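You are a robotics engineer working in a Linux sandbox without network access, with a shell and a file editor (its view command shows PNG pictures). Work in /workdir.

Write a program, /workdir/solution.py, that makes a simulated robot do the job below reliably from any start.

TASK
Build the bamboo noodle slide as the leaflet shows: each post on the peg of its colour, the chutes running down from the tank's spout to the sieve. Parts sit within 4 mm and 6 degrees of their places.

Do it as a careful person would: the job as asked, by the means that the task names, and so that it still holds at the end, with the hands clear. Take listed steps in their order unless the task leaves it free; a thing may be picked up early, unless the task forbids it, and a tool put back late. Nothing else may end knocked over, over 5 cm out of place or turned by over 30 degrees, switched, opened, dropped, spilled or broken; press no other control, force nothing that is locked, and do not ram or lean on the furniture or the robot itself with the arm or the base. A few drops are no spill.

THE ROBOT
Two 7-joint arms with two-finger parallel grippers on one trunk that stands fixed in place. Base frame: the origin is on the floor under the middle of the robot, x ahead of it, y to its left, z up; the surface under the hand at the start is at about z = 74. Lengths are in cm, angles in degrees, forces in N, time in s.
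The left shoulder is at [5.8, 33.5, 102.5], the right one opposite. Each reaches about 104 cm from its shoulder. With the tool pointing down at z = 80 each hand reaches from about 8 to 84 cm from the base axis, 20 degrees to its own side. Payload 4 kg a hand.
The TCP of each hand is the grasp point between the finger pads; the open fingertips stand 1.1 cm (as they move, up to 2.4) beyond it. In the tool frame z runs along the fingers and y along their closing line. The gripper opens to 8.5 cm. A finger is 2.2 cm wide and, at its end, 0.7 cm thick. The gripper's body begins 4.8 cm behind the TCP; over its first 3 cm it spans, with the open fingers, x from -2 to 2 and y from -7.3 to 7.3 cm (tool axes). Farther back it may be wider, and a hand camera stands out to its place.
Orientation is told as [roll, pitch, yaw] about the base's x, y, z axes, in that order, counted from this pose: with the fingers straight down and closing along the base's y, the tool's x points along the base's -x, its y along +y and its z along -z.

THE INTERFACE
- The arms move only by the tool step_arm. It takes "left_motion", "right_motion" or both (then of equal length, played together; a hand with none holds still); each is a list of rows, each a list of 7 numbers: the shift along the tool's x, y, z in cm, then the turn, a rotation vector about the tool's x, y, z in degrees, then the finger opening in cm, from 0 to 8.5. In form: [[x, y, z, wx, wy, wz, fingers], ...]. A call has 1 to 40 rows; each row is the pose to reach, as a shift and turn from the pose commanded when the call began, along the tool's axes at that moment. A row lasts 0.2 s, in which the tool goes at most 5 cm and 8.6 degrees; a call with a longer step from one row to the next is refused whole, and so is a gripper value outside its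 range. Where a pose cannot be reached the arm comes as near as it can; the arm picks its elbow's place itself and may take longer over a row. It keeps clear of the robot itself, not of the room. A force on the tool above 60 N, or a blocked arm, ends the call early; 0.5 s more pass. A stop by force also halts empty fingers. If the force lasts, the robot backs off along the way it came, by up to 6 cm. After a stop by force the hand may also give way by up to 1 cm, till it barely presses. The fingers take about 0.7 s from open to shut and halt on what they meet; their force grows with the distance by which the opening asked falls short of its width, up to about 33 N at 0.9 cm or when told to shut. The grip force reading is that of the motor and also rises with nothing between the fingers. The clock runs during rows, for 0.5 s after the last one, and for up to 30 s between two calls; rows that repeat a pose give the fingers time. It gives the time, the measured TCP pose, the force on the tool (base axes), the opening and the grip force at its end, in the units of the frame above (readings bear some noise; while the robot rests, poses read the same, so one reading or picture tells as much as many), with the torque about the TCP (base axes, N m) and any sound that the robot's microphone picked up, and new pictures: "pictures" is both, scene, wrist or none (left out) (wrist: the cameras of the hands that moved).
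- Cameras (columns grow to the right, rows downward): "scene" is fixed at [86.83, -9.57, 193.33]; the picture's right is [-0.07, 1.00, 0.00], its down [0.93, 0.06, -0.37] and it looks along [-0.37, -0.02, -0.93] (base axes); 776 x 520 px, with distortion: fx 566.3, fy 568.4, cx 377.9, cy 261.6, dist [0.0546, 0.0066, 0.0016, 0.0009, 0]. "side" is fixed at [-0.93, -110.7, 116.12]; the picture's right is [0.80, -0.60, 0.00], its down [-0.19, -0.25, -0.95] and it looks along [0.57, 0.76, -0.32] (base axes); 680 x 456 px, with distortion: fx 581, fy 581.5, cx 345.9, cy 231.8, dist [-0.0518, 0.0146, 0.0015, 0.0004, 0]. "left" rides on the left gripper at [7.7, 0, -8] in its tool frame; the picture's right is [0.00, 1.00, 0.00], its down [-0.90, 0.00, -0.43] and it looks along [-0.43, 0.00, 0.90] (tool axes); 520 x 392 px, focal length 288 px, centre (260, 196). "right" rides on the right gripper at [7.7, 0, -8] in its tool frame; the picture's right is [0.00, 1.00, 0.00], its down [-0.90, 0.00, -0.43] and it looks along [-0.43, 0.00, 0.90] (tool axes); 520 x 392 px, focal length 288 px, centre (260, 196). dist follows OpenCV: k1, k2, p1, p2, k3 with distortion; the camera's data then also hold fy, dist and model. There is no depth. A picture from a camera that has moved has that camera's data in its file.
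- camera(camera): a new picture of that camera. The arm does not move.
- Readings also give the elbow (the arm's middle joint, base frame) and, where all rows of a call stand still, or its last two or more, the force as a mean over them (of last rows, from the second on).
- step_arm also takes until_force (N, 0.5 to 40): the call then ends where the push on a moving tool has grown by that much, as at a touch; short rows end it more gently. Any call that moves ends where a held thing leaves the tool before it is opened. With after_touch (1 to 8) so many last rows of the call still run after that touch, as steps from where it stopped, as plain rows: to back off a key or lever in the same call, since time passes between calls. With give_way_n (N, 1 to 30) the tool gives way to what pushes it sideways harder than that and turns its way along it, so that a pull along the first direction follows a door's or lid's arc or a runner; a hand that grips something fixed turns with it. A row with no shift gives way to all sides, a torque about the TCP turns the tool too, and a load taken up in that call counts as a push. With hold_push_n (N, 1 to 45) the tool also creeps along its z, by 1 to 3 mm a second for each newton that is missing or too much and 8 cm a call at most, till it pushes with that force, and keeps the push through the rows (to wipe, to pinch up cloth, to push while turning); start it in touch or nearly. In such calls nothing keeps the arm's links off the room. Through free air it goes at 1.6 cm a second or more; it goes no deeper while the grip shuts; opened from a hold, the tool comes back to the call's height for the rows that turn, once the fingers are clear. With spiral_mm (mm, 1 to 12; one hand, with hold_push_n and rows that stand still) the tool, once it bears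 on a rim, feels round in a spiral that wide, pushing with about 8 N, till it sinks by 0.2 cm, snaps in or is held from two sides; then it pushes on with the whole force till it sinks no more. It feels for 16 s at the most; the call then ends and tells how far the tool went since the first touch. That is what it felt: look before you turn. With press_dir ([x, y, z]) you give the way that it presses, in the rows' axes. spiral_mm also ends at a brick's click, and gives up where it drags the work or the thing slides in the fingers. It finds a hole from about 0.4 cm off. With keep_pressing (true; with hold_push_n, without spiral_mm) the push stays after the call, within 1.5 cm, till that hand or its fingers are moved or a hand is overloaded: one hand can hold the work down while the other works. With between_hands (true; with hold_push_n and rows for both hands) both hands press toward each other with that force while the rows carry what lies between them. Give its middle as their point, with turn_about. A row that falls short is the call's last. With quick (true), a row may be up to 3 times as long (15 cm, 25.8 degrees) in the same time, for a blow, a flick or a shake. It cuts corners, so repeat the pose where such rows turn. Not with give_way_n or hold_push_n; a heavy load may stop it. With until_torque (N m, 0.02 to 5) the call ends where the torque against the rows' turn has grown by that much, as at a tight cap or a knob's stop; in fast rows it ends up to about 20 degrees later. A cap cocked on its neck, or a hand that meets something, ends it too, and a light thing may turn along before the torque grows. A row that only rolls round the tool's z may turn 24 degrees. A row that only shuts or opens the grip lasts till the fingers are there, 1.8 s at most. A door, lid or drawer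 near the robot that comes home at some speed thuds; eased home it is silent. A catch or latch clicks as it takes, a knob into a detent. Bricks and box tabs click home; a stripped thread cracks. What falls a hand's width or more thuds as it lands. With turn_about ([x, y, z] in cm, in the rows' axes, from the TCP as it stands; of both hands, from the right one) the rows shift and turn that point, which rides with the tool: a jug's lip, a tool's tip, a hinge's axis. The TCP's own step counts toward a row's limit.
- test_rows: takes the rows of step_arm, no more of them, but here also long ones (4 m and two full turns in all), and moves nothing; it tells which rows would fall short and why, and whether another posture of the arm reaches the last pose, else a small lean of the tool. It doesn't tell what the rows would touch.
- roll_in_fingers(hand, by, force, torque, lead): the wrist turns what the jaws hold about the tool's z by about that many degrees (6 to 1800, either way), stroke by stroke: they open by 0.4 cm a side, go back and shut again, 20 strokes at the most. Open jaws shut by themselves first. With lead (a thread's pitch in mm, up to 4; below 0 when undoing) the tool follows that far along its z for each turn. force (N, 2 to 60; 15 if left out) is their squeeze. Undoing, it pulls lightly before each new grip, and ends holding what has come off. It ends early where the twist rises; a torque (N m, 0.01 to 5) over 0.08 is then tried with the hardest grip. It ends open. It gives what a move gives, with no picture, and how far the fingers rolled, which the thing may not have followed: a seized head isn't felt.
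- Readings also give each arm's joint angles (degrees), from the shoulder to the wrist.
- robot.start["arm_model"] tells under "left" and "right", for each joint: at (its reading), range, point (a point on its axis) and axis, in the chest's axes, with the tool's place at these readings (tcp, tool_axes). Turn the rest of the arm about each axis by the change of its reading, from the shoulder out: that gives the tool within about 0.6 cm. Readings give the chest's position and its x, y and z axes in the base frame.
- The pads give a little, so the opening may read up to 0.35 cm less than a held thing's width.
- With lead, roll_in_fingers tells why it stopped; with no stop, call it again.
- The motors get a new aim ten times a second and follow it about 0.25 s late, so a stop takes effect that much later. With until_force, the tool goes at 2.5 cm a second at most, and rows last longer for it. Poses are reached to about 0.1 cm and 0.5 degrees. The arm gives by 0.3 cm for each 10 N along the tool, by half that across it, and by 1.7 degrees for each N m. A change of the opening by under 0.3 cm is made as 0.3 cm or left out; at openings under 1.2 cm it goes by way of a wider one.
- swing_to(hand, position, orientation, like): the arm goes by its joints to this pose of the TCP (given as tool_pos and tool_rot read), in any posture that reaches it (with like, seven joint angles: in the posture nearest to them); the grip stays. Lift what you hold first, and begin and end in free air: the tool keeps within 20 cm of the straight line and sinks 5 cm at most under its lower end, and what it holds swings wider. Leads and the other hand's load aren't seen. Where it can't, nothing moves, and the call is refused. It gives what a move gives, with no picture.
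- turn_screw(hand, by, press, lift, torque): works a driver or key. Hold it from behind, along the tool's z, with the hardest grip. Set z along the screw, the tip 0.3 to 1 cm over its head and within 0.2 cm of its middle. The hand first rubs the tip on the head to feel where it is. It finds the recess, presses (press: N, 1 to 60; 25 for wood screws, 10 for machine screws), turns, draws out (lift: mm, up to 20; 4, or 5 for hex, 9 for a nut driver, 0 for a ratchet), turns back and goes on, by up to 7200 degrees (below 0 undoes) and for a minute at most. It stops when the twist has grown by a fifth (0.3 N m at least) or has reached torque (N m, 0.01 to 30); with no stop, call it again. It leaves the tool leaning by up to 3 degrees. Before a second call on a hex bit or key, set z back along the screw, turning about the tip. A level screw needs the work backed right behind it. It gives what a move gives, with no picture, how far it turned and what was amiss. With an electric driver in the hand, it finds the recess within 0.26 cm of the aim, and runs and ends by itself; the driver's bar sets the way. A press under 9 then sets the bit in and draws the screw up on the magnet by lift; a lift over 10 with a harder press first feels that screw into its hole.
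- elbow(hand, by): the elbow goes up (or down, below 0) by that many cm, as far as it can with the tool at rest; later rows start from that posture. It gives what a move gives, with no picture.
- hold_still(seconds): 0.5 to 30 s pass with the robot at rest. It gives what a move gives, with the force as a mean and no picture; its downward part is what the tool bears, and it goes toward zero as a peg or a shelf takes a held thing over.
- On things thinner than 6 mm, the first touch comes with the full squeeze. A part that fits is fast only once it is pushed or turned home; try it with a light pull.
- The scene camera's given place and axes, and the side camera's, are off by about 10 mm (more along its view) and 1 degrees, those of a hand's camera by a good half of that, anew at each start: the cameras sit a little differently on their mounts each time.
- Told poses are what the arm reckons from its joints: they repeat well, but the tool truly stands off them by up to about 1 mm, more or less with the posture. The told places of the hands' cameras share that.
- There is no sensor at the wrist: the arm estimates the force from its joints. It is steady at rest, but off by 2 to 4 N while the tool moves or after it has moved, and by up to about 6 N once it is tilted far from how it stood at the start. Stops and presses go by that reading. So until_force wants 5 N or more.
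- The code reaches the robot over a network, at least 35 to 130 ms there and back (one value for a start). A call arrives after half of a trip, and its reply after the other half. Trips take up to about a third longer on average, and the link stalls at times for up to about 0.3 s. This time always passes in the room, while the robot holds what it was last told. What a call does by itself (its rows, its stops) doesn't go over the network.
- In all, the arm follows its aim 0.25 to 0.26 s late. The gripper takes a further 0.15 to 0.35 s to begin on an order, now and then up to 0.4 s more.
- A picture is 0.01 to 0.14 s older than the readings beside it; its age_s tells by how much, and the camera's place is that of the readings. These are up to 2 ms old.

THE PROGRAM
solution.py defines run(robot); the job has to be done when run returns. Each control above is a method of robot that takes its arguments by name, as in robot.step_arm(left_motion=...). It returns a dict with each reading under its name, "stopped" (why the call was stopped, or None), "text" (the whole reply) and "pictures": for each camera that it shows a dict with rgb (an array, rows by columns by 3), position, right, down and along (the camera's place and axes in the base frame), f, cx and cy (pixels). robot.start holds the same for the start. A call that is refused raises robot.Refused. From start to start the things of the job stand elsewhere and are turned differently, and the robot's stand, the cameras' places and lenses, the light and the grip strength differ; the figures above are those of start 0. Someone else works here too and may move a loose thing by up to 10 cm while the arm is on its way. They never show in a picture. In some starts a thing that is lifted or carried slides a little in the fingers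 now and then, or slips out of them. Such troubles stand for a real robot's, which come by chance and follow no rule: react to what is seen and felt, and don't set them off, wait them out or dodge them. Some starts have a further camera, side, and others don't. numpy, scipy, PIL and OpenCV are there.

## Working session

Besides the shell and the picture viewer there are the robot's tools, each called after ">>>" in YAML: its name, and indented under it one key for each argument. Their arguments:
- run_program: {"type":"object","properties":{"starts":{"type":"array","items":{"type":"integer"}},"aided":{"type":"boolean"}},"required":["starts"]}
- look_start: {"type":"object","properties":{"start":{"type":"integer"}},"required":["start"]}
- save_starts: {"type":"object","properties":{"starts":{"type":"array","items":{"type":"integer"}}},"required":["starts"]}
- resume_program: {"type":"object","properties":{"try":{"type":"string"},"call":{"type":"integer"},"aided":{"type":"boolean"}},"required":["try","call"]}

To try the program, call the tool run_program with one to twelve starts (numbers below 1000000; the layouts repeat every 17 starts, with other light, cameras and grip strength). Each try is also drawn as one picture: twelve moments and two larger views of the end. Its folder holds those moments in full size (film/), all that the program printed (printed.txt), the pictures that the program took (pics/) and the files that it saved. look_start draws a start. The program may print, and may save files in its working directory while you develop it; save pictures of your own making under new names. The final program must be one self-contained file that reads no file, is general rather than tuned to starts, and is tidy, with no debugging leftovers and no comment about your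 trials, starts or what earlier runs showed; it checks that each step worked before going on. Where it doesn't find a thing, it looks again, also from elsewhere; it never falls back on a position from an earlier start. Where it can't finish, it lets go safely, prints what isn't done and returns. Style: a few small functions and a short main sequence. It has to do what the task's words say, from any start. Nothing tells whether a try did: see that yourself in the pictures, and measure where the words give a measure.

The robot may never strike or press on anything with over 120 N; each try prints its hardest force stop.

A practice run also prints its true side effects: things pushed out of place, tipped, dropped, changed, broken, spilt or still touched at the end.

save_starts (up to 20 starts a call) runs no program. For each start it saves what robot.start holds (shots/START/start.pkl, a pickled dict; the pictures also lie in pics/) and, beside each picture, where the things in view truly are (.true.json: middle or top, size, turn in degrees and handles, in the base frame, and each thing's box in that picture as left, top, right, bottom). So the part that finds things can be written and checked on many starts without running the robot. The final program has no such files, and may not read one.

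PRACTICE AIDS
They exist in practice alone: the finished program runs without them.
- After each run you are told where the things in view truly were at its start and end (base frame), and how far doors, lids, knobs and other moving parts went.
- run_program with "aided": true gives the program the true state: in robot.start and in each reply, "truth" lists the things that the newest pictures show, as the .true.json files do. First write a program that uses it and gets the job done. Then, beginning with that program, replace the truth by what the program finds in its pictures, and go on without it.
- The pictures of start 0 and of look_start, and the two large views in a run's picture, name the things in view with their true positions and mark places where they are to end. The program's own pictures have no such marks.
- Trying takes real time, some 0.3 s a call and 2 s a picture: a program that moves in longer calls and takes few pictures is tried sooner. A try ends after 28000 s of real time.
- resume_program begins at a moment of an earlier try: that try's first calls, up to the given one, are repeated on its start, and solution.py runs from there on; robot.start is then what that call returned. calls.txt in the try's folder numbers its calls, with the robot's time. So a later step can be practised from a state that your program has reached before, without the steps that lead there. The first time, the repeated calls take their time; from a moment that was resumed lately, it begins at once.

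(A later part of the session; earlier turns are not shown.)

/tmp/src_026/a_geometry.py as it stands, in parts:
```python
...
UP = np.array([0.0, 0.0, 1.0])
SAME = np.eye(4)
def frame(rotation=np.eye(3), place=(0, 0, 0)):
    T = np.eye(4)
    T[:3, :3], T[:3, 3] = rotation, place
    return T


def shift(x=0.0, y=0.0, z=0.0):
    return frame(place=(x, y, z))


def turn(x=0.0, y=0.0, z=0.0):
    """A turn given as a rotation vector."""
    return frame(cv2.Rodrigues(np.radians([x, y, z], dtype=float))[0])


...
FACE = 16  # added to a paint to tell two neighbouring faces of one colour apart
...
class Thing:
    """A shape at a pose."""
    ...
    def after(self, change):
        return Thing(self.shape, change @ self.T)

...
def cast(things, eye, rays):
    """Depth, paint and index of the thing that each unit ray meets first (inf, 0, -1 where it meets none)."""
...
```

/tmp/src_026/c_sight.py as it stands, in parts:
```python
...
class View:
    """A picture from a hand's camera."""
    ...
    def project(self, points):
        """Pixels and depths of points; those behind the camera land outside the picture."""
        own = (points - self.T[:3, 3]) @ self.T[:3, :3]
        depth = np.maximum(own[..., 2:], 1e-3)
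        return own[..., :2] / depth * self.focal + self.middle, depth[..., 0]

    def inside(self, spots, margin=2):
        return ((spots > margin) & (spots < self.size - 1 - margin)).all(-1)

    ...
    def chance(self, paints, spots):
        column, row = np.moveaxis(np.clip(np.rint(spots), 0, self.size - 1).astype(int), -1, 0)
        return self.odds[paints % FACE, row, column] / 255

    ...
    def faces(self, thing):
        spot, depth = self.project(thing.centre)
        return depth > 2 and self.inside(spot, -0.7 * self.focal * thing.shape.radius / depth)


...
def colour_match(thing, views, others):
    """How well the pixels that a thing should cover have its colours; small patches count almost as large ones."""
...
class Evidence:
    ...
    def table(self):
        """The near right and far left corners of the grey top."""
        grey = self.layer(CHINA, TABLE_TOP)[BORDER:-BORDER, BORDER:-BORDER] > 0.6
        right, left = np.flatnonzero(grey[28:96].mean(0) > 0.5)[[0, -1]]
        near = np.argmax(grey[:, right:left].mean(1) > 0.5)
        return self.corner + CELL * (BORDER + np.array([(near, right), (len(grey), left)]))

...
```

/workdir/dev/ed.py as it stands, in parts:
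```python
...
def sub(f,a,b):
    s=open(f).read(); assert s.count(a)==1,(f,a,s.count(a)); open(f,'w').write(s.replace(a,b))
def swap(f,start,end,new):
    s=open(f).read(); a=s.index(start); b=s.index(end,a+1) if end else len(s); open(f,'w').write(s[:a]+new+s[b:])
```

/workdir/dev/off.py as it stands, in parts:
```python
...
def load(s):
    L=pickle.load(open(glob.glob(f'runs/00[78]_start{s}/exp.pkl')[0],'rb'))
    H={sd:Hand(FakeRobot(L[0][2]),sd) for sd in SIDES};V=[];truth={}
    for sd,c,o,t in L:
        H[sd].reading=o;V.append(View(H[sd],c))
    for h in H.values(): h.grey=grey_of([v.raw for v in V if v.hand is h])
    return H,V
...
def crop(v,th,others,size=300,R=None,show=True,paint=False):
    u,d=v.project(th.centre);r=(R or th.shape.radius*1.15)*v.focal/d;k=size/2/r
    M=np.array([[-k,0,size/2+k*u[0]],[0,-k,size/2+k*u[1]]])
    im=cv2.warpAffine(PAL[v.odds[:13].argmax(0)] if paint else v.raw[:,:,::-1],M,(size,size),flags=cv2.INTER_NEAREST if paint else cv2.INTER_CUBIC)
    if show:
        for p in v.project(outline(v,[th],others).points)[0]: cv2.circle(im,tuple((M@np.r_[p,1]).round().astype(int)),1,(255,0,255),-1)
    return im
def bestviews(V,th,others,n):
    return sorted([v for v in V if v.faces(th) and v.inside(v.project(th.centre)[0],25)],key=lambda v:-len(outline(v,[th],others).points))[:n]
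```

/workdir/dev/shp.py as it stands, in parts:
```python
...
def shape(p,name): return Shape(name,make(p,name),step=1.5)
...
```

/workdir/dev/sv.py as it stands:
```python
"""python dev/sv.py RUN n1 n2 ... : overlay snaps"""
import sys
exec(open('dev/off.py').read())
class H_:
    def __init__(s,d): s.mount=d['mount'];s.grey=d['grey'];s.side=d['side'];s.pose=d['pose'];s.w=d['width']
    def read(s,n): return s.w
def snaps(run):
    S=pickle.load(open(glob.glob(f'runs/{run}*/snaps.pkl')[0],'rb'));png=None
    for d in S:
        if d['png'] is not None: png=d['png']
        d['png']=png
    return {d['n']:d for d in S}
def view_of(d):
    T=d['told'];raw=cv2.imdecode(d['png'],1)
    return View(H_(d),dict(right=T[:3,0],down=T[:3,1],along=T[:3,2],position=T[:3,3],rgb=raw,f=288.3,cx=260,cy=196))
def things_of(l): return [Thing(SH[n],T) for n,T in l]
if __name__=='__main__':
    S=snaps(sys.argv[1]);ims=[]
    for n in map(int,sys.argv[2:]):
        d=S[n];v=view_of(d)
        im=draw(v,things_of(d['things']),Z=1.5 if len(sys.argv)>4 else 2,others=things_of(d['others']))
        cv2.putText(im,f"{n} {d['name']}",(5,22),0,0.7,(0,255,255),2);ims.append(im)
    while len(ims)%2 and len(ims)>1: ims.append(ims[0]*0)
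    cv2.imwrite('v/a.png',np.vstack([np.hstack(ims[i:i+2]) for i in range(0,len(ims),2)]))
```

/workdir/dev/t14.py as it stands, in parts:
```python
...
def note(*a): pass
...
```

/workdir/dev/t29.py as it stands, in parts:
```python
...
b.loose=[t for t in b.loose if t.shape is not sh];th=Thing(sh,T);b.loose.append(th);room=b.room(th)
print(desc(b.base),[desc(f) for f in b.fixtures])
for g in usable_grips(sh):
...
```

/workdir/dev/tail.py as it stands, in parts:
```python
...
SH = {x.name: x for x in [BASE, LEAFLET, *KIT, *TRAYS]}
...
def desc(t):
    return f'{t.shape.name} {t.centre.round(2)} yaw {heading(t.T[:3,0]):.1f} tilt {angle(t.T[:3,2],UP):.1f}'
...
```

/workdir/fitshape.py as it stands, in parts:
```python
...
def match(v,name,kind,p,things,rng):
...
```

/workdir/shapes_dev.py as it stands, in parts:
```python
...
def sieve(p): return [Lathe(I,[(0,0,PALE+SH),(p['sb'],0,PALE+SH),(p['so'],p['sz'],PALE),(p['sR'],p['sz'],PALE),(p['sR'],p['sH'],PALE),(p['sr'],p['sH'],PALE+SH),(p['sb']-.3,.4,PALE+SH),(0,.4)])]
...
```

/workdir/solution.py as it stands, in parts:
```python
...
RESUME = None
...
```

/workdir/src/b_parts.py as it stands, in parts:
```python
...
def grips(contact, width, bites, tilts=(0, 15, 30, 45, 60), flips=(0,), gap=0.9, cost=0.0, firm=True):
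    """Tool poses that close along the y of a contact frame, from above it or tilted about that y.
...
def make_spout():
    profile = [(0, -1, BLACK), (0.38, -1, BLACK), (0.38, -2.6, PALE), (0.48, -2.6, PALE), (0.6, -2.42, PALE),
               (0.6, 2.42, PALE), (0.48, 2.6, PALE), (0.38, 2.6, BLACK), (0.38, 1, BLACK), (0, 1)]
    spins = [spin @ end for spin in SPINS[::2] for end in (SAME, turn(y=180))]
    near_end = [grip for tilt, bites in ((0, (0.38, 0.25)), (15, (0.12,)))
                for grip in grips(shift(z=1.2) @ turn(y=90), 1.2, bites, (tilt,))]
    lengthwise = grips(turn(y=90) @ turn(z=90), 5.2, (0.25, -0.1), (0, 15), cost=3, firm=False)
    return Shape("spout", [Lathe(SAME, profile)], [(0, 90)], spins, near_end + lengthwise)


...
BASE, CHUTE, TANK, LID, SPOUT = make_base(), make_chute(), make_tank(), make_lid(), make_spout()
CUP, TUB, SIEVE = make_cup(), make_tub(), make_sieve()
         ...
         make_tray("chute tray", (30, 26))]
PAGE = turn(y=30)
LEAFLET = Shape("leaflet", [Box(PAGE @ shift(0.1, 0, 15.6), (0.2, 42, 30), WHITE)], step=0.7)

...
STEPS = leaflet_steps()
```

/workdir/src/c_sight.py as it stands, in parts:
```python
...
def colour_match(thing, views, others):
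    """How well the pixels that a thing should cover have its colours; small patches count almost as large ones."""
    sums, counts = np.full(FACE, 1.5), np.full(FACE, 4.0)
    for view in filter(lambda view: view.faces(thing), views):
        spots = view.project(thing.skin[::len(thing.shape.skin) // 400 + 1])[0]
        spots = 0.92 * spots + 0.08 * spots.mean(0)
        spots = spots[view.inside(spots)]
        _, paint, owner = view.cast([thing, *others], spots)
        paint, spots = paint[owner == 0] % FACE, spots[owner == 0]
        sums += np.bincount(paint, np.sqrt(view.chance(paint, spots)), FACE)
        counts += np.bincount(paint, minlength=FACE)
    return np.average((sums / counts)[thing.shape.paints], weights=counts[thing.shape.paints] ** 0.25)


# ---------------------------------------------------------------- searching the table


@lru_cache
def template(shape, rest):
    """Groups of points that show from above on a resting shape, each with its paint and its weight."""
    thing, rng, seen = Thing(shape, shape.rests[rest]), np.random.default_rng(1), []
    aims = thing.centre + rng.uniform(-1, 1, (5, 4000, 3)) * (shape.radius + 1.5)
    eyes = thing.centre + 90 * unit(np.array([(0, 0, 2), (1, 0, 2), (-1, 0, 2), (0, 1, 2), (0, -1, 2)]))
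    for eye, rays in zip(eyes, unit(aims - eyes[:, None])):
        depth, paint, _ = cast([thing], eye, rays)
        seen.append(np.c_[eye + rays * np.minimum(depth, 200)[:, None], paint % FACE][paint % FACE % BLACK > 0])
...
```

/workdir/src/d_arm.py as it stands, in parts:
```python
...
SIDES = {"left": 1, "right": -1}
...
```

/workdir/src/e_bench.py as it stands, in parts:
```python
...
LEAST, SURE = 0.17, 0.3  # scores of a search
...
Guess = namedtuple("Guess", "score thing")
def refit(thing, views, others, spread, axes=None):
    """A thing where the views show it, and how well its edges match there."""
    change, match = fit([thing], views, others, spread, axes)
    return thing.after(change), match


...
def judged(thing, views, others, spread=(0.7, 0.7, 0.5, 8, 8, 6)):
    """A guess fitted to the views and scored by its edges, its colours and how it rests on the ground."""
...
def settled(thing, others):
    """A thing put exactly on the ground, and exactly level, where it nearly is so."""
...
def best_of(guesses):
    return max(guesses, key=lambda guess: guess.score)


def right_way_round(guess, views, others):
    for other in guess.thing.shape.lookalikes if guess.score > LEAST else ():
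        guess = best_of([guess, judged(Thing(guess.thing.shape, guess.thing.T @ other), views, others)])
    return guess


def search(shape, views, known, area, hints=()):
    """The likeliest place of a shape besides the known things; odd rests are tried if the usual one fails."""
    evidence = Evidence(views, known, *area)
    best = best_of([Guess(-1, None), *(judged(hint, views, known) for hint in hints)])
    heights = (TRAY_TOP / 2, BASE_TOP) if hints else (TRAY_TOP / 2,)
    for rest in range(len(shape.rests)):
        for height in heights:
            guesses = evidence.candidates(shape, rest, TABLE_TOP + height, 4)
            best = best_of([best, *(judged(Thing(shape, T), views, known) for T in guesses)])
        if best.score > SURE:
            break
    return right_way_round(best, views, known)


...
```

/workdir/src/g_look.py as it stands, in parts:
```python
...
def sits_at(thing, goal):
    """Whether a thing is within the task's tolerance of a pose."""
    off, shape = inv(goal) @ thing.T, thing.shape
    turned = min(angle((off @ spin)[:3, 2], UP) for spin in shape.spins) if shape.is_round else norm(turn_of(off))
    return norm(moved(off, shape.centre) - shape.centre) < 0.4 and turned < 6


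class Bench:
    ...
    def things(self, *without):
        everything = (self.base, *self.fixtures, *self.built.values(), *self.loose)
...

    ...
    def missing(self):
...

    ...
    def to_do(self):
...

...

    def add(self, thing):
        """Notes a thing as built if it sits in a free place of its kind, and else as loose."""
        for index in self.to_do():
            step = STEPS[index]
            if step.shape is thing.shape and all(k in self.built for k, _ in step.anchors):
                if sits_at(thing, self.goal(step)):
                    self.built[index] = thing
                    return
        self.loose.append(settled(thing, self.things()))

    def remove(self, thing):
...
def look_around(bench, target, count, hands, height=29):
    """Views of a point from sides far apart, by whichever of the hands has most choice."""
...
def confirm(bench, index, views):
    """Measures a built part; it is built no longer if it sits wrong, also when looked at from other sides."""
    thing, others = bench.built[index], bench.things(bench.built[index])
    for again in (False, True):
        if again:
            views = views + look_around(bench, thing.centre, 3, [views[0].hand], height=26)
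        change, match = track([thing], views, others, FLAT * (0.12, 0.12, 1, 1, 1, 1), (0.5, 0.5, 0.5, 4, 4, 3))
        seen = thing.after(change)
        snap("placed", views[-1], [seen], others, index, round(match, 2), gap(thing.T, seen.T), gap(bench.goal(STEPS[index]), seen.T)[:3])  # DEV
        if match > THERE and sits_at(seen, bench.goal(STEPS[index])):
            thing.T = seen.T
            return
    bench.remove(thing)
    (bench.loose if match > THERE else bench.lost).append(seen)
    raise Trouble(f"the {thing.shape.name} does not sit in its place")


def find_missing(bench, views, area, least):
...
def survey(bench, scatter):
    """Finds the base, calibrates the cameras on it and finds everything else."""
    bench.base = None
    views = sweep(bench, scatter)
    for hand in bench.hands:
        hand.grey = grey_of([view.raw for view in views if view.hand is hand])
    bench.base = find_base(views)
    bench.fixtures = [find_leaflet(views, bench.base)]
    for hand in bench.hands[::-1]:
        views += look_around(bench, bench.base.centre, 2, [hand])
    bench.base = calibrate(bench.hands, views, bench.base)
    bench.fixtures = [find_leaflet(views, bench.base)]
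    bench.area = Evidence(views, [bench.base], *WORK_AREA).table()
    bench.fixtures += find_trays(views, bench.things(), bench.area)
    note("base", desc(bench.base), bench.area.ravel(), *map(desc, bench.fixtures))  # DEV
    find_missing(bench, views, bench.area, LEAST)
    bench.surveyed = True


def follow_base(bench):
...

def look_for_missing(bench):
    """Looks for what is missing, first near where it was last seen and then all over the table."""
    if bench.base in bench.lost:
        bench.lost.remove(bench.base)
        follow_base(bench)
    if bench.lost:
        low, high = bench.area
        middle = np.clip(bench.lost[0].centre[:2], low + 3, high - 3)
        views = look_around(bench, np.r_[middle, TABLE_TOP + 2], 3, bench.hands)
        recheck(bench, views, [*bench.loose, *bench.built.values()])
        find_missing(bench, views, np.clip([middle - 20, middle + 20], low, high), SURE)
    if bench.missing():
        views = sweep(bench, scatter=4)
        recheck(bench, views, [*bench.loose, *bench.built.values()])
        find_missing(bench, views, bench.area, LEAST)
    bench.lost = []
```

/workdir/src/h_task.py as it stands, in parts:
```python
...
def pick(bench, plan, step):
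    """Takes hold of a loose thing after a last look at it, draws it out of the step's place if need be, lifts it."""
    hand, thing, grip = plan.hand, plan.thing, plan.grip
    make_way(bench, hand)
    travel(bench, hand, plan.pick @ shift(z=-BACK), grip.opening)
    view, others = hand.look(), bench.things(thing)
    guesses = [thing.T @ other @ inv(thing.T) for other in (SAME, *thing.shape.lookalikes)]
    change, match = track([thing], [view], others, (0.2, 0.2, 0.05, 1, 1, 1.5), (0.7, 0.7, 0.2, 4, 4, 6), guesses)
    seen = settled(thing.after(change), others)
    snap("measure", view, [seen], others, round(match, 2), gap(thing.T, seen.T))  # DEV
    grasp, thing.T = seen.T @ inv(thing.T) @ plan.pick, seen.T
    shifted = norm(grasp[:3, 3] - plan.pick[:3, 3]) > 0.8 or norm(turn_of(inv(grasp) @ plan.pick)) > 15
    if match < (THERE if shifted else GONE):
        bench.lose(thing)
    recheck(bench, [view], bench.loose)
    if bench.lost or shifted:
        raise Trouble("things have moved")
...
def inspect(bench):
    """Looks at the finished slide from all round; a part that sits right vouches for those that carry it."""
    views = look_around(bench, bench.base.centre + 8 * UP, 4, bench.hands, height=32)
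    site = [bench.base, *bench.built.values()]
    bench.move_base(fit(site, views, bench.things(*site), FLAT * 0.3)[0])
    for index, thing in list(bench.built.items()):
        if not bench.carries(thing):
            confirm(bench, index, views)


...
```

```bash
cd /workdir; cat runs/027_start36/pics/004_right.json; cat > dev/rp.py <<'E'
"""replay helpers: survey views of a run"""
import json
exec(open('dev/sv.py').read().split("if __name__")[0])
def survey_of(run):
    St=pickle.load(open(f'runs/{run}/states.pkl','rb'))[0]
    S=snaps(run);d=S[1];off=inv(d['told'])@d['pose']
    V=[]
    for f in sorted(glob.glob(f'runs/{run}/pics/[0-9]*_*.json')):
        if '/000_' in f or 'true' in f: continue
        j=json.load(open(f));side=f.split('_')[-1][:-5]
        if side not in SIDES: continue
        mount,grey,_=St['hands'][['right','left'].index(side)]
        T=frame(np.c_[j['right'],j['down'],j['along']],j['position'])
        raw=cv2.imread(f[:-4]+'png')[:,:,::-1].copy()
        h=H_(dict(mount=mount,grey=grey,side=side,pose=T@off,width=8.5))
        V.append(View(h,dict(right=T[:3,0],down=T[:3,1],along=T[:3,2],position=T[:3,3],rgb=raw,f=288.3,cx=260,cy=196)))
        if len(V)==17: break
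    un=lambda d:Thing(SH[d[0]],d[1])
    return V,un(St['base']),[un(x) for x in St['fixtures']],[un(x) for x in St['loose']],St['area']
E
cat > dev/t30.py <<'E'
exec(open('dev/rp.py').read())
V,base,fx,loose,area=survey_of('027_start36')
tank=[t for t in loose if t.shape is TANK][0]
known=[base,*fx,*[t for t in loose if t.shape in (CHUTE,TUB,SIEVE)]]
ims=[]
for T in (SAME,turn(z=180)):
    th=Thing(TANK,tank.T@T);g=judged(th,V,known);print(desc(g.thing),g.score,refit(g.thing,V,known,(0.3,0.3,0.3,5,5,3))[1],colour_match(g.thing,V,known))
    ims.append(np.hstack([crop(v,th,known,260) for v in bestviews(V,tank,known,4)]))
ims.append(np.hstack([crop(v,th,known,260,show=False,paint=True) for v in bestviews(V,tank,known,4)]))
cv2.imwrite('v/a.png',np.vstack(ims))
E
python dev/t30.py
```

```text
{"position": [47.95, -4.98, 116.99], "right": [1.0, -0.0007, 0.0001], "down": [-0.0007, -0.9792, 0.2028], "along": [-0.0, -0.2028, -0.9792], "f": 288.3, "cx": 260.0, "cy": 196.0, "age_s": 0.036}tank         [44.9 42.  77.9] yaw 59 tilt 0 0.46040293380810415 0.6346849223825547 0.7236612091389031
tank         [44.  40.6 77.9] yaw -121 tilt 0 0.44761716013738373 0.6061560755434633 0.7395275396608996
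```

View /workdir/v/a.png

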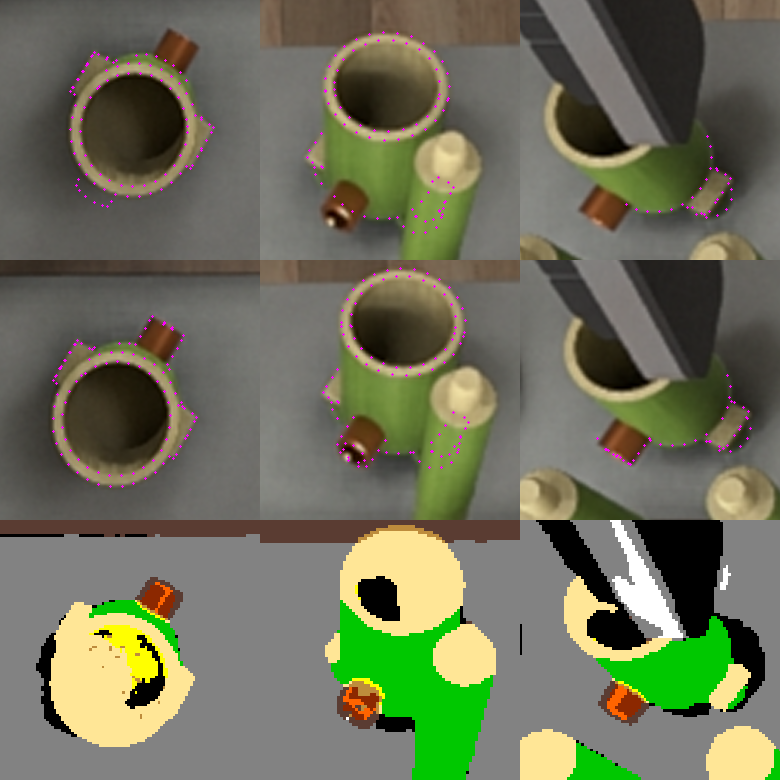

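```bash
cd /workdir; ls runs/027_start32/pics/*.png | sed -n 58,85p | tr '\n' ' '; grep -n "camera" runs/027_start32/replies.txt | awk '{print $1}' | cut -d: -f2 | sed -n 70,82p | tr '\n' ' '; sed -n 1,5p runs/027_start32/calls.txt
```

```text
runs/027_start32/pics/221_right.png runs/027_start32/pics/226_right.png runs/027_start32/pics/230_right.png runs/027_start32/pics/236_right.png runs/027_start32/pics/241_right.png runs/027_start32/pics/244_right.png runs/027_start32/pics/249_right.png runs/027_start32/pics/254_right.png runs/027_start32/pics/256_right.png runs/027_start32/pics/262_right.png runs/027_start32/pics/265_right.png runs/027_start32/pics/268_right.png runs/027_start32/pics/270_right.png runs/027_start32/pics/276_right.png runs/027_start32/pics/281_right.png runs/027_start32/pics/283_right.png runs/027_start32/pics/289_right.png runs/027_start32/pics/294_right.png runs/027_start32/pics/297_left.png runs/027_start32/pics/303_left.png runs/027_start32/pics/307_right.png runs/027_start32/pics/309_right.png runs/027_start32/pics/312_right.png runs/027_start32/pics/315_right.png runs/027_start32/pics/317_right.png runs/027_start32/pics/319_right.png runs/027_start32/pics/321_right.png runs/027_start32/pics/324_right.png 250 255 258 263 267 269 272 274 276 278 280 283 285 1 6.0 s step_arm
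2 14.6 s step_arm
3 15.6 s step_arm
4 15.6 s camera
5 18.3 s step_arm
```

```bash
cd /workdir; grep -c camera runs/027_start32/calls.txt; ls runs/027_start32/pics/*.png | wc -l; grep -n "camera" runs/027_start32/replies.txt | awk '{print $1}' | cut -d: -f2 | cat -n | sed -n 72,78p; ls runs/027_start32/pics/*.png | grep -v /000_ | cat -n | sed -n 72,78p; python - <<'E'
import cv2,glob,numpy as np
F=[f for f in sorted(glob.glob('runs/027_start32/pics/*.png')) if '/000_' not in f]
ims=[cv2.resize(cv2.imread(f),None,fx=1.5,fy=1.5,interpolation=cv2.INTER_CUBIC)[::-1,::-1] for f in F[72:76]]
cv2.imwrite('v/a.png',np.vstack([np.hstack(ims[:2]),np.hstack(ims[2:])]))
E
```

```text
219
223
    72	258
    73	263
    74	267
    75	269
    76	272
    77	274
    78	276
    72	runs/027_start32/pics/297_left.png
    73	runs/027_start32/pics/303_left.png
    74	runs/027_start32/pics/307_right.png
    75	runs/027_start32/pics/309_right.png
    76	runs/027_start32/pics/312_right.png
    77	runs/027_start32/pics/315_right.png
    78	runs/027_start32/pics/317_right.png
```

View /workdir/v/a.png

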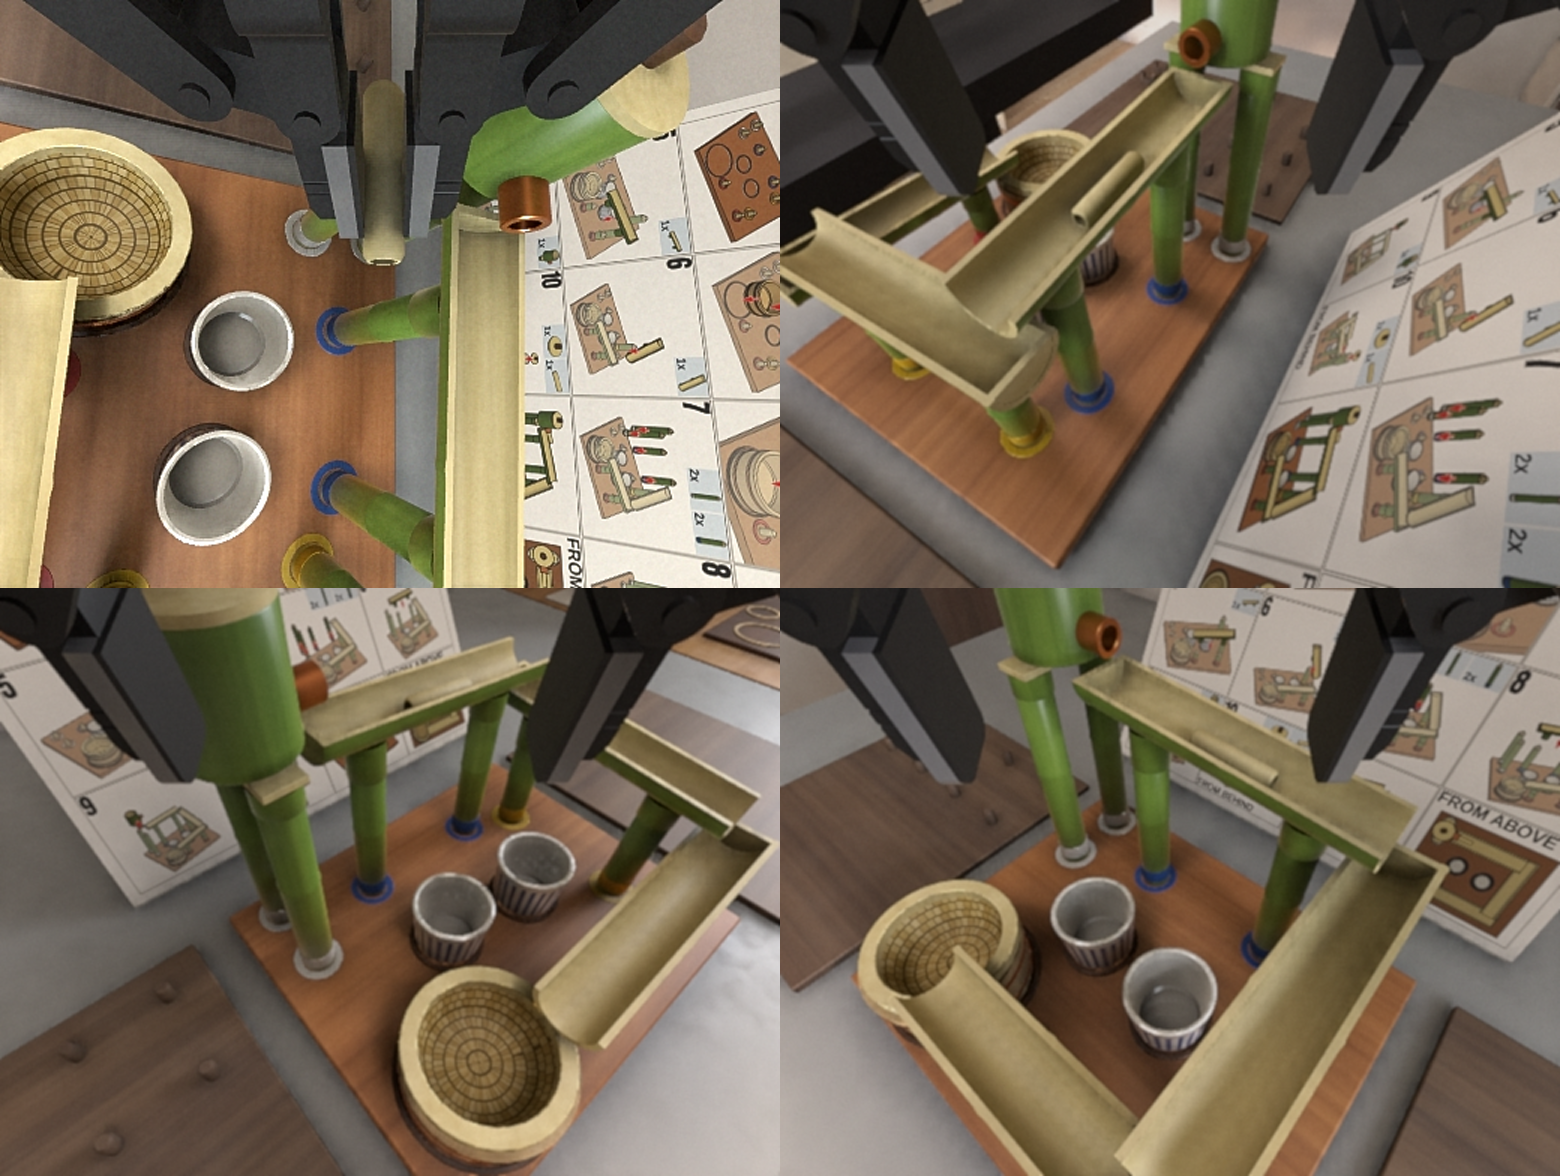

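```bash
cd /workdir; python - <<'E'
import glob,re
n=0
for f in sorted(glob.glob('runs/0[12]*/log.txt')):
    L=open(f).read().split('\n');g=None;plan=None;loads=0
    full=any('STEP 0' in l for l in L) 
    n+=full
    for l in L:
        m=re.match(r'\[(\d+) (\d+)s\] (\w+)',l)
        if not m: continue
        if m[3]=='plan': plan=l.split()[3:8]
        if m[3]=='grasp': g=int(m[2]);loads=0
        if m[3]=='load': loads+=1
        if 'left the tool' in l or ('TROUBLE' in l and ('lift' in l or 'slipped' in l or 'as it should' in l)):
            print(f.split('/')[1],plan[:1],plan[3:5],int(m[2])-g,'s loads',loads,l[len(m[0])-7:][:90])
print(n)
E
```

```text
010_start0 ['4'] ['red', 'post'] 8 s loads 1 TROUBLE 4 the red post is not in the fingers as it should be
010_start0 ['5'] ['red', 'post'] 5 s loads 1 TROUBLE 5 the red post is not in the fingers as it should be
010_start0 ['12'] ['white', 'post'] 5 s loads 1 TROUBLE 12 the white post is not in the fingers as it should be
010_start0 ['12'] ['white', 'post'] 6 s loads 2 TROUBLE 12 the white post is not in the fingers as it should be
012_start3 ['1'] ['cup', '[43.18'] 4 s loads 0  travel right [ 49.78 -19.75  82.74] stopped in row 10 (right hand): the held thing left t
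012_start4 ['3'] ['sieve', '['] 5 s loads 0  travel right [42.97  6.58 87.1 ] stopped in row 11 (right hand): the held thing left the 
012_start6 ['1'] ['cup', '[40.74'] 3 s loads 0  travel right [ 47.19 -19.56  82.62] stopped in row 1 (right hand): the held thing left th
015_start4 ['3'] ['sieve', '['] 5 s loads 0  travel right [42.83  6.43 87.22] stopped in row 9 (right hand): the held thing left the t
017_start6 ['3'] ['sieve', '['] 5 s loads 0  travel right [ 35.69 -18.32  87.23] stopped in row 11 (right hand): the held thing left t
017_start8 ['12'] ['white', 'post'] 4 s loads 0  travel right [ 57.53 -11.91  93.77] stopped in row 8 (right hand): the held thing left th
017_start8 ['16'] ['lid', '[30.26'] 1 s loads 0 TROUBLE 16 the lid did not lift
017_start9 ['14'] ['chute', '['] 5 s loads 0  travel right [ 63.19 -26.12  95.48] stopped in row 13 (right hand): the held thing left t
017_start9 ['15'] ['tank', '[42.21'] 1 s loads 0 TROUBLE 15 the tank did not lift
019_start11 ['3'] ['sieve', '['] 1 s loads 0 TROUBLE 3 the sieve did not lift
019_start12 ['6'] ['yellow', 'post'] 3 s loads 0  travel right [ 55.94 -14.22  86.5 ] stopped in row 7 (right hand): the held thing left th
020_start16 ['8'] ['chute', '['] 3 s loads 0  travel right [ 46.57 -26.79  87.77] stopped in row 6 (right hand): the held thing left th
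023_start17 ['0'] ['tub', '['] 6 s loads 0  travel right [ 42.27 -14.55  82.46] stopped in row 16 (right hand): the held thing left t
023_start19 ['17'] ['spout', '[50.12'] 8 s loads 0  travel left [39.57 21.47 80.05] stopped in row 18 (left hand): the held thing left the to
023_start21 ['2'] ['cup', '[44.62'] 4 s loads 0  travel right [ 43.3  -12.96  82.66] stopped in row 5 (right hand): the held thing left th
023_start21 ['2'] ['cup', '[44.8'] 1 s loads 0 TROUBLE 2 the cup did not lift
025_start21 ['3'] ['sieve', '['] 4 s loads 0  travel right [43.13  6.38 87.21] stopped in row 6 (right hand): the held thing left the t
025_start21 ['15'] ['tank', '[45.05'] 4 s loads 0  travel left [ 51.32   7.84 100.98] stopped in row 6 (left hand): the held thing left the 
025_start21 ['15'] ['tank', '[45.6'] 3 s loads 0  travel left [ 56.93   6.53 101.02] stopped in row 1 (left hand): the held thing left the 
025_start24 ['5'] ['red', 'post'] 2 s loads 0 TROUBLE 5 the red post did not lift
025_start26 ['5'] ['red', 'post'] 5 s loads 0  travel left [ 38.05 -22.14  83.1 ] stopped in row 10 (left hand): the held thing left the
026_start29 ['15'] ['tank', '[71.4'] 1 s loads 0 TROUBLE 15 the tank did not lift
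026_start29 ['15'] ['tank', '[71.83'] 2 s loads 0 TROUBLE 15 the tank did not lift
026_start32 ['15'] ['tank', '[47.43'] 6 s loads 0  travel right [ 60.85 -19.46 100.95] stopped in row 12 (right hand): the held thing left t
026_start32 ['9'] ['chute', '['] 4 s loads 0  travel right [ 58.17 -60.    83.53] stopped in row 9 (right hand): the held thing left th
026_start32 ['9'] ['chute', '['] 4 s loads 0  travel right [ 50.68 -46.47  91.64] stopped in row 7 (right hand): the held thing left th
026_start33 ['14'] ['chute', '['] 3 s loads 0  travel right [ 48.96 -28.02  95.51] stopped in row 1 (right hand): the held thing left th
027_start32 ['17'] ['spout', '[69.73'] 11 s loads 1  travel left [ 59.72 -25.49  95.89] stopped in row 7 (left hand): the held thing left the 
52
```

```bash
cd /workdir; cat dev/ed.py; cp -r src /tmp/src_027; python - <<'E'
exec(open('dev/ed.py').read())
sub(C,'''    return np.average((sums / counts)[thing.shape.paints], weights=counts[thing.shape.paints] ** 0.25)
''','''    return np.average((sums / counts)[thing.shape.paints], weights=counts[thing.shape.paints] ** 0.25)


def colour_lead(thing, rival, views, others):
    """How much better a thing explains the colours than a rival pose of it does, at the pixels where they differ."""
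    leads, skins = [np.zeros(30)], np.vstack([thing.skin, rival.skin])
    for view in filter(lambda view: view.faces(thing), views):
        spots = np.unique(np.rint(view.project(skins)[0] / 3), axis=0) * 3
        spots = spots[view.inside(spots)]
        paints = np.array([view.cast([each, *others], spots)[1] % FACE for each in (thing, rival)])
        own, other = np.where(paints > 0, np.sqrt(view.chance(paints, spots)), 0.3)
        leads.append((own - other)[paints[0] != paints[1]])
    return np.concatenate(leads).mean()
''')
E
cat > dev/t31.py <<'E'
"""colour lead of the believed pose over lookalikes, in surveys and close-ups"""
exec(open('dev/rp.py').read())
for run in sorted(os.listdir('runs')):
    if run<'023' or not os.path.exists(f'runs/{run}/snaps.pkl'): continue
    try: V,base,fx,loose,area=survey_of(run)
    except Exception as e: continue
    out=[]
    for k,th in enumerate(loose):
        if th.shape.lookalikes:
            known=[base,*fx,*loose[:k]]
            g=judged(th,V,known);r=judged(Thing(th.shape,th.T@turn(z=180)),V,known)
            out.append(f'{th.shape.name} {g.score:.2f}/{r.score:.2f} {colour_lead(g.thing,r.thing,V,known):+.2f}')
    print(run,*out,sep=' | ')
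    out={}
    for d in snaps(run).values():
        if d['name'] in('measure','placed') and SH[d['things'][0][0]].lookalikes:
            v=view_of(d);th=things_of(d['things'])[0];o=things_of(d['others'])
            out.setdefault((d['name'],th.shape.name),[]).append(round(float(min(colour_lead(th,Thing(th.shape,th.T@T),[v],o) for T in th.shape.lookalikes)),2))
    print('    ',out,flush=True)
E
export OMP_NUM_THREADS=1 OPENBLAS_NUM_THREADS=1; time python dev/t31.py
```

```text
A,B,C,D,E,F,G,H=['src/'+n for n in 'a_geometry.py b_parts.py c_sight.py d_arm.py e_bench.py f_plan.py g_look.py h_task.py'.split()]
def sub(f,a,b):
    s=open(f).read(); assert s.count(a)==1,(f,a,s.count(a)); open(f,'w').write(s.replace(a,b))
def swap(f,start,end,new):
    s=open(f).read(); a=s.index(start); b=s.index(end,a+1) if end else len(s); open(f,'w').write(s[:a]+new+s[b:])
023_start17 | chute 0.66/0.35 +0.26 | chute 0.45/0.29 +0.27 | chute 0.36/0.23 +0.19 | tank 0.37/0.30 +0.18
     {('measure', 'chute'): [0.32, 0.64, 0.39], ('placed', 'chute'): [0.5, 0.29, 0.65, 0.37, 0.37, 0.37], ('measure', 'tank'): [0.1], ('placed', 'tank'): [0.15]}
023_start18 | chute 0.54/0.29 +0.29 | chute 0.48/0.30 +0.28 | chute 0.47/0.28 +0.28 | tank 0.50/0.37 +0.29
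     {('measure', 'chute'): [0.28, 0.54, 0.47, 0.39, 0.61], ('placed', 'chute'): [0.49, 0.38, 0.51, 0.35, 0.37, 0.34, 0.34, 0.46], ('measure', 'tank'): [0.24], ('placed', 'tank'): [0.12]}
023_start19 | chute 0.56/0.32 +0.24 | chute 0.47/0.30 +0.16 | chute 0.51/0.37 +0.24 | tank 0.43/0.38 +0.12
     {('measure', 'chute'): [0.17, 0.5, 0.56, 0.6, 0.22], ('placed', 'chute'): [0.47, 0.24, 0.52, 0.33, 0.5, 0.36], ('measure', 'tank'): [0.01, 0.26], ('placed', 'tank'): [0.29]}
023_start20 | chute 0.54/0.31 +0.31 | chute 0.50/0.29 +0.19 | chute 0.46/0.27 +0.24 | tank 0.46/0.36 +0.27
     {('measure', 'chute'): [0.44, 0.33, 0.39], ('placed', 'chute'): [0.62, 0.25, 0.55, 0.34, 0.48, 0.34], ('measure', 'tank'): [0.33], ('placed', 'tank'): [0.33]}
023_start21 | chute 0.47/0.28 +0.31 | chute 0.46/0.30 +0.18 | chute 0.46/0.28 +0.23 | tank 0.37/0.34 +0.10
     {('measure', 'chute'): [0.34, 0.33, 0.4], ('placed', 'chute'): [0.4, 0.24, 0.27, 0.27, 0.26, 0.45], ('measure', 'tank'): [0.21], ('placed', 'tank'): [0.38]}
023_start22 | chute 0.64/0.40 +0.16 | chute 0.51/0.30 +0.24 | chute 0.43/0.28 +0.22 | tank 0.48/0.43 +0.22
     {('measure', 'chute'): [0.43, 0.36, 0.44], ('placed', 'chute'): [0.54, 0.28, 0.52, 0.2, 0.38, 0.31], ('measure', 'tank'): [0.17], ('placed', 'tank'): [0.34]}
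025_start21 | chute 0.45/0.27 +0.18 | chute 0.41/0.21 +0.16 | chute 0.39/0.26 +0.12 | tank 0.44/0.36 +0.16
     {('measure', 'chute'): [0.25, 0.42, 0.29], ('placed', 'chute'): [0.25, 0.31, 0.47, 0.22, 0.43, 0.36], ('measure', 'tank'): [0.24, 0.2, 0.22], ('placed', 'tank'): [0.12]}
025_start23 | chute 0.48/0.31 +0.16 | chute 0.46/0.27 +0.16 | chute 0.46/0.27 +0.21 | tank 0.39/0.36 +0.11
     {('measure', 'tank'): [0.16, 0.46], ('measure', 'chute'): [0.22, 0.35, 0.45], ('placed', 'chute'): [0.49, 0.27, 0.29, 0.26, 0.5, 0.54], ('placed', 'tank'): [0.3]}
025_start24 | chute 0.49/0.29 +0.25 | chute 0.37/0.26 +0.10 | chute 0.34/0.23 -0.12 | tank 0.44/0.39 +0.11
     {('measure', 'chute'): [0.21, 0.41, 0.31], ('placed', 'chute'): [0.48, 0.27, 0.53, 0.19, 0.37, 0.31], ('measure', 'tank'): [0.15], ('placed', 'tank'): [0.29]}
025_start25 | chute 0.47/0.29 +0.14 | chute 0.44/0.28 +0.18 | chute 0.43/0.32 +0.05 | tank 0.40/0.33 +0.37
     {('measure', 'chute'): [0.48, 0.37, 0.38], ('placed', 'chute'): [0.14, 0.29, 0.58, 0.13, 0.35, 0.46], ('measure', 'tank'): [0.37], ('placed', 'tank'): [0.21]}
025_start26 | chute 0.46/0.26 +0.27 | chute 0.40/0.24 +0.10 | chute 0.32/0.20 +0.21 | tank 0.46/0.38 +0.32
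     {('measure', 'chute'): [0.52, 0.35, 0.44], ('placed', 'chute'): [0.53, 0.28, 0.34, 0.32, 0.4, 0.33], ('measure', 'tank'): [0.42], ('placed', 'tank'): [0.33]}
025_start27 | chute 0.62/0.39 +0.15 | chute 0.39/0.24 +0.28 | chute 0.33/0.21 +0.03 | tank 0.49/0.36 +0.28
     {('measure', 'chute'): [0.38, 0.32, 0.28], ('placed', 'chute'): [0.44, 0.24, 0.32, 0.31, 0.42, 0.3], ('measure', 'tank'): [0.37], ('placed', 'tank'): [0.27]}
026_start28 | chute 0.50/0.30 +0.26 | chute 0.50/0.30 +0.32 | chute 0.47/0.31 +0.27 | tank 0.42/0.38 +0.13
     {('measure', 'chute'): [0.31, 0.4, 0.57], ('placed', 'chute'): [0.54, 0.29, 0.35, 0.27, 0.4, 0.36], ('measure', 'tank'): [0.12], ('placed', 'tank'): [0.24]}
026_start29 | chute 0.57/0.33 +0.29 | chute 0.45/0.28 +0.26 | chute 0.43/0.25 +0.02 | tank 0.61/0.52 +0.18
     {('measure', 'chute'): [0.41, 0.08, 0.19], ('placed', 'chute'): [0.37, 0.49, 0.42, 0.27, 0.32, 0.19], ('measure', 'tank'): [0.29, 0.25, 0.3], ('placed', 'tank'): [0.38]}
026_start30 | chute 0.39/0.25 +0.31 | chute 0.34/0.20 +0.05 | chute 0.32/0.22 +0.05 | tank 0.49/0.32 +0.46
     {('measure', 'chute'): [0.25, 0.34, 0.35], ('placed', 'chute'): [0.4, 0.22, 0.22, 0.28, 0.21, 0.51], ('measure', 'tank'): [0.38], ('placed', 'tank'): [0.5]}
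026_start31 | chute 0.46/0.33 +0.14 | chute 0.52/0.29 +0.16 | chute 0.41/0.31 +0.08 | tank 0.50/0.46 +0.09
     {('measure', 'chute'): [0.24, 0.36, 0.41], ('placed', 'chute'): [0.44, 0.35, 0.26, 0.22, 0.33, 0.25], ('measure', 'tank'): [0.15], ('placed', 'tank'): [0.15]}
026_start32 | chute 0.51/0.31 +0.26 | chute 0.43/0.23 +0.10 | chute 0.43/0.27 +0.23 | tank 0.46/0.37 +0.43
     {('measure', 'chute'): [0.43, 0.42, -0.17, 0.5, 0.29, 0.3, 0.37, 0.6, 0.55, 0.52, 0.36, 0.23], ('placed', 'chute'): [0.36, 0.3, 0.16, 0.23, 0.2], ('measure', 'tank'): [0.5, 0.27, 0.45], ('placed', 'tank'): [0.39]}
026_start33 | chute 0.49/0.30 +0.29 | chute 0.45/0.27 +0.26 | chute 0.38/0.24 +0.27 | tank 0.41/0.39 +0.22
     {('measure', 'chute'): [0.28, 0.43, 0.4, 0.55, 0.57, 0.56, 0.55, 0.54, 0.56, 0.62, 0.49, 0.62], ('placed', 'chute'): [0.58, 0.19]}
027_start32 | chute 0.52/0.31 +0.24 | chute 0.44/0.24 +0.12 | chute 0.43/0.28 +0.17 | tank 0.46/0.36 +0.39
     {('measure', 'chute'): [0.41, 0.1, 0.43], ('placed', 'chute'): [0.29, 0.2, 0.28], ('measure', 'tank'): [0.43], ('placed', 'tank'): [0.21]}
027_start33 | chute 0.49/0.30 +0.25 | chute 0.46/0.27 +0.21 | chute 0.38/0.25 +0.31 | tank 0.40/0.38 +0.22
     {('measure', 'chute'): [0.31, 0.41, 0.36], ('placed', 'chute'): [0.64, 0.19, 0.42, 0.28, 0.36, 0.39], ('measure', 'tank'): [0.28], ('placed', 'tank'): [0.36]}
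027_start34 | chute 0.61/0.29 +0.29 | chute 0.43/0.26 +0.33 | chute 0.43/0.29 +0.24 | tank 0.49/0.38 +0.23
     {('measure', 'chute'): [0.41, 0.47, 0.39], ('placed', 'chute'): [0.61, 0.16, 0.74, 0.35, 0.39, 0.29], ('measure', 'tank'): [0.08], ('placed', 'tank'): [0.12]}
027_start35 | chute 0.55/0.30 +0.37 | chute 0.48/0.28 +0.30 | chute 0.43/0.27 +0.23 | tank 0.52/0.37 +0.32
     {('measure', 'chute'): [0.56, 0.46, 0.51], ('placed', 'chute'): [0.36, 0.24, 0.56, 0.35, 0.39, 0.51], ('measure', 'tank'): [0.31], ('placed', 'tank'): [0.25]}
027_start36 | chute 0.47/0.29 +0.17 | chute 0.36/0.24 +0.09 | chute 0.44/0.34 +0.18 | tank 0.46/0.45 -0.09
     {('measure', 'chute'): [0.35, 0.33, 0.57, 0.6, 0.58], ('placed', 'chute'): [0.57, 0.32, 0.71], ('measure', 'tank'): [-0.41], ('placed', 'tank'): [-0.68]}
027_start37 | chute 0.60/0.35 +0.29 | chute 0.54/0.32 +0.29 | chute 0.48/0.31 +0.20 | tank 0.52/0.39 +0.28
     {('measure', 'chute'): [0.41, 0.43, 0.33], ('placed', 'chute'): [0.6, 0.22, 0.47, 0.25, 0.41, 0.37], ('measure', 'tank'): [0.31], ('placed', 'tank'): [0.33]}
real	1m31.258s
user	1m28.965s
sys	0m1.748s
```

```bash
cd /workdir; python - <<'E'
exec(open('dev/ed.py').read())
swap(E,'def right_way_round','def search','''def right_way_round(guess, views, others):
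    """The guess or, if its score and colours are better, a lookalike turn of it."""
    for other in guess.thing.shape.lookalikes if guess.score > LEAST else ():
        rival = judged(Thing(guess.thing.shape, guess.thing.T @ other), views, others)
        if rival.score + colour_lead(rival.thing, guess.thing, views, others) / 2 > max(guess.score, LEAST):
            guess = rival
    return guess


def as_coloured(thing, views, others):
    """A thing, or a lookalike turn of it if the colours clearly speak for that."""
    rivals = [Thing(thing.shape, thing.T @ other) for other in thing.shape.lookalikes]
    leads = [colour_lead(rival, thing, views, others) for rival in rivals]
    return [thing, *rivals][np.argmax([0.25, *leads])]


''')
sub(E,"> max(guess.score, LEAST):","> guess.score and rival.score > LEAST:")
sub(H,"seen = settled(thing.after(change), others)","seen = settled(as_coloured(thing.after(change), [view], others), others)")
sub(G,"        seen = thing.after(change)\n","        seen = as_coloured(thing.after(change), views, others)\n")
sub(B,"lengthwise = grips(turn(y=90) @ turn(z=90), 5.2, (0.25, -0.1),","lengthwise = grips(turn(y=90) @ turn(z=90), 5.2, (0.25, -0.1, -0.25),")
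sub(B,'''PAGE = turn(y=30)
''','''HOLLOWS = {CHUTE: [shift(z=4.27) @ turn(y=4) @ shift(x, 0, -1.14) @ turn(y=90) for x in np.arange(-6.5, 9, 0.75)],
           SIEVE: [shift(z=1) @ turn(z=yaw) @ turn(y=90) for yaw in range(0, 180, 15)]}  # where the spout can lie
PAGE = turn(y=30)
''')
sub(G,'''    def add(self, thing):
        """Notes a thing as built if it sits in a free place of its kind, and else as loose."""
        for index in self.to_do():
            step = STEPS[index]
            if step.shape is thing.shape and all(k in self.built for k, _ in step.anchors):
                if sits_at(thing, self.goal(step)):
                    self.built[index] = thing
                    return
        self.loose.append(settled(thing, self.things()))
''','''    def vacancies(self, shape):
        """The places, by their steps, that are ready to take a shape."""
        return {index: self.goal(STEPS[index]) for index in self.to_do()
                if STEPS[index].shape is shape and all(k in self.built for k, _ in STEPS[index].anchors)}

    def add(self, thing):
        """Notes a thing as built if it sits in a vacant place of its kind, and else as loose."""
        for index, goal in self.vacancies(thing.shape).items():
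            if sits_at(thing, goal):
                self.built[index] = thing
                return
        self.loose.append(settled(thing, self.things()))
''')
sub(G,'''def look_for_missing(bench):
    """Looks for what is missing, first near where it was last seen and then all over the table."""''','''def overview(bench):
    return look_around(bench, bench.base.centre + 8 * UP, 4, bench.hands, height=32)


def find_on_slide(bench, views):
    """Looks for what is missing about its own place, and for the spout also in the chutes and the sieve."""
    for shape in bench.missing():
        hollows = [thing.T @ T for thing in bench.built.values() for T in HOLLOWS.get(thing.shape, ())]
        poses = [*bench.vacancies(shape).values(), *(hollows if shape is SPOUT else ())]
        guess = best_of([Guess(-1, None), *(judged(Thing(shape, T), views, bench.things()) for T in poses)])
        note("nooks", round(guess.score, 2), guess.thing and desc(guess.thing))  # DEV
        if guess.score > SURE:
            bench.add(right_way_round(guess, views, bench.things()).thing)


def look_for_missing(bench):
    """Looks for what is missing: near where it was last seen, then all over the table, then on the slide."""''')
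sub(G,'''        find_missing(bench, views, bench.area, LEAST)
    bench.lost = []''','''        find_missing(bench, views, bench.area, LEAST)
    if bench.missing() and bench.built:
        find_on_slide(bench, overview(bench))
    bench.lost = []''')
sub(H,"    views = look_around(bench, bench.base.centre + 8 * UP, 4, bench.hands, height=32)\n    site = [bench.base, *bench.built.values()]\n","    views, site = overview(bench), [bench.base, *bench.built.values()]\n")
E
cat dev/res.py; python dev/res.py 027_start32 17
```

```text
"""python dev/res.py RUN STEP [LAST] : builds a solution.py that resumes at a step; prints the call number"""
import sys,pickle,glob,os,base64
os.system('sh dev/mk.sh')
d=pickle.load(open(glob.glob(f'runs/{sys.argv[1]}*/states.pkl')[0],'rb'))[int(sys.argv[2])]
open('solution.py','a').write(f"\nimport base64\nRESUME=(pickle.loads(base64.b64decode({base64.b64encode(pickle.dumps(d))!r})),{','.join(sys.argv[2:])})\n")
if os.path.exists('dev/extra.py'): open('solution.py','a').write(open('dev/extra.py').read())
print('call',d['call'])
1983 solution.py
call 255
```

```bash
cd /workdir; sed -n 262,266p runs/027_start32/calls.txt; cat >> solution.py <<'E'
RESUME[0]['loose']=[];RESUME[0]['call']=264
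RESUME[0]['hands'][1]=(*RESUME[0]['hands'][1][:2],0.0)
E
```

```text
262 613.9 s step_arm
263 614.0 s camera
264 617.6 s step_arm
265 623.9 s step_arm
266 628.0 s step_arm
```

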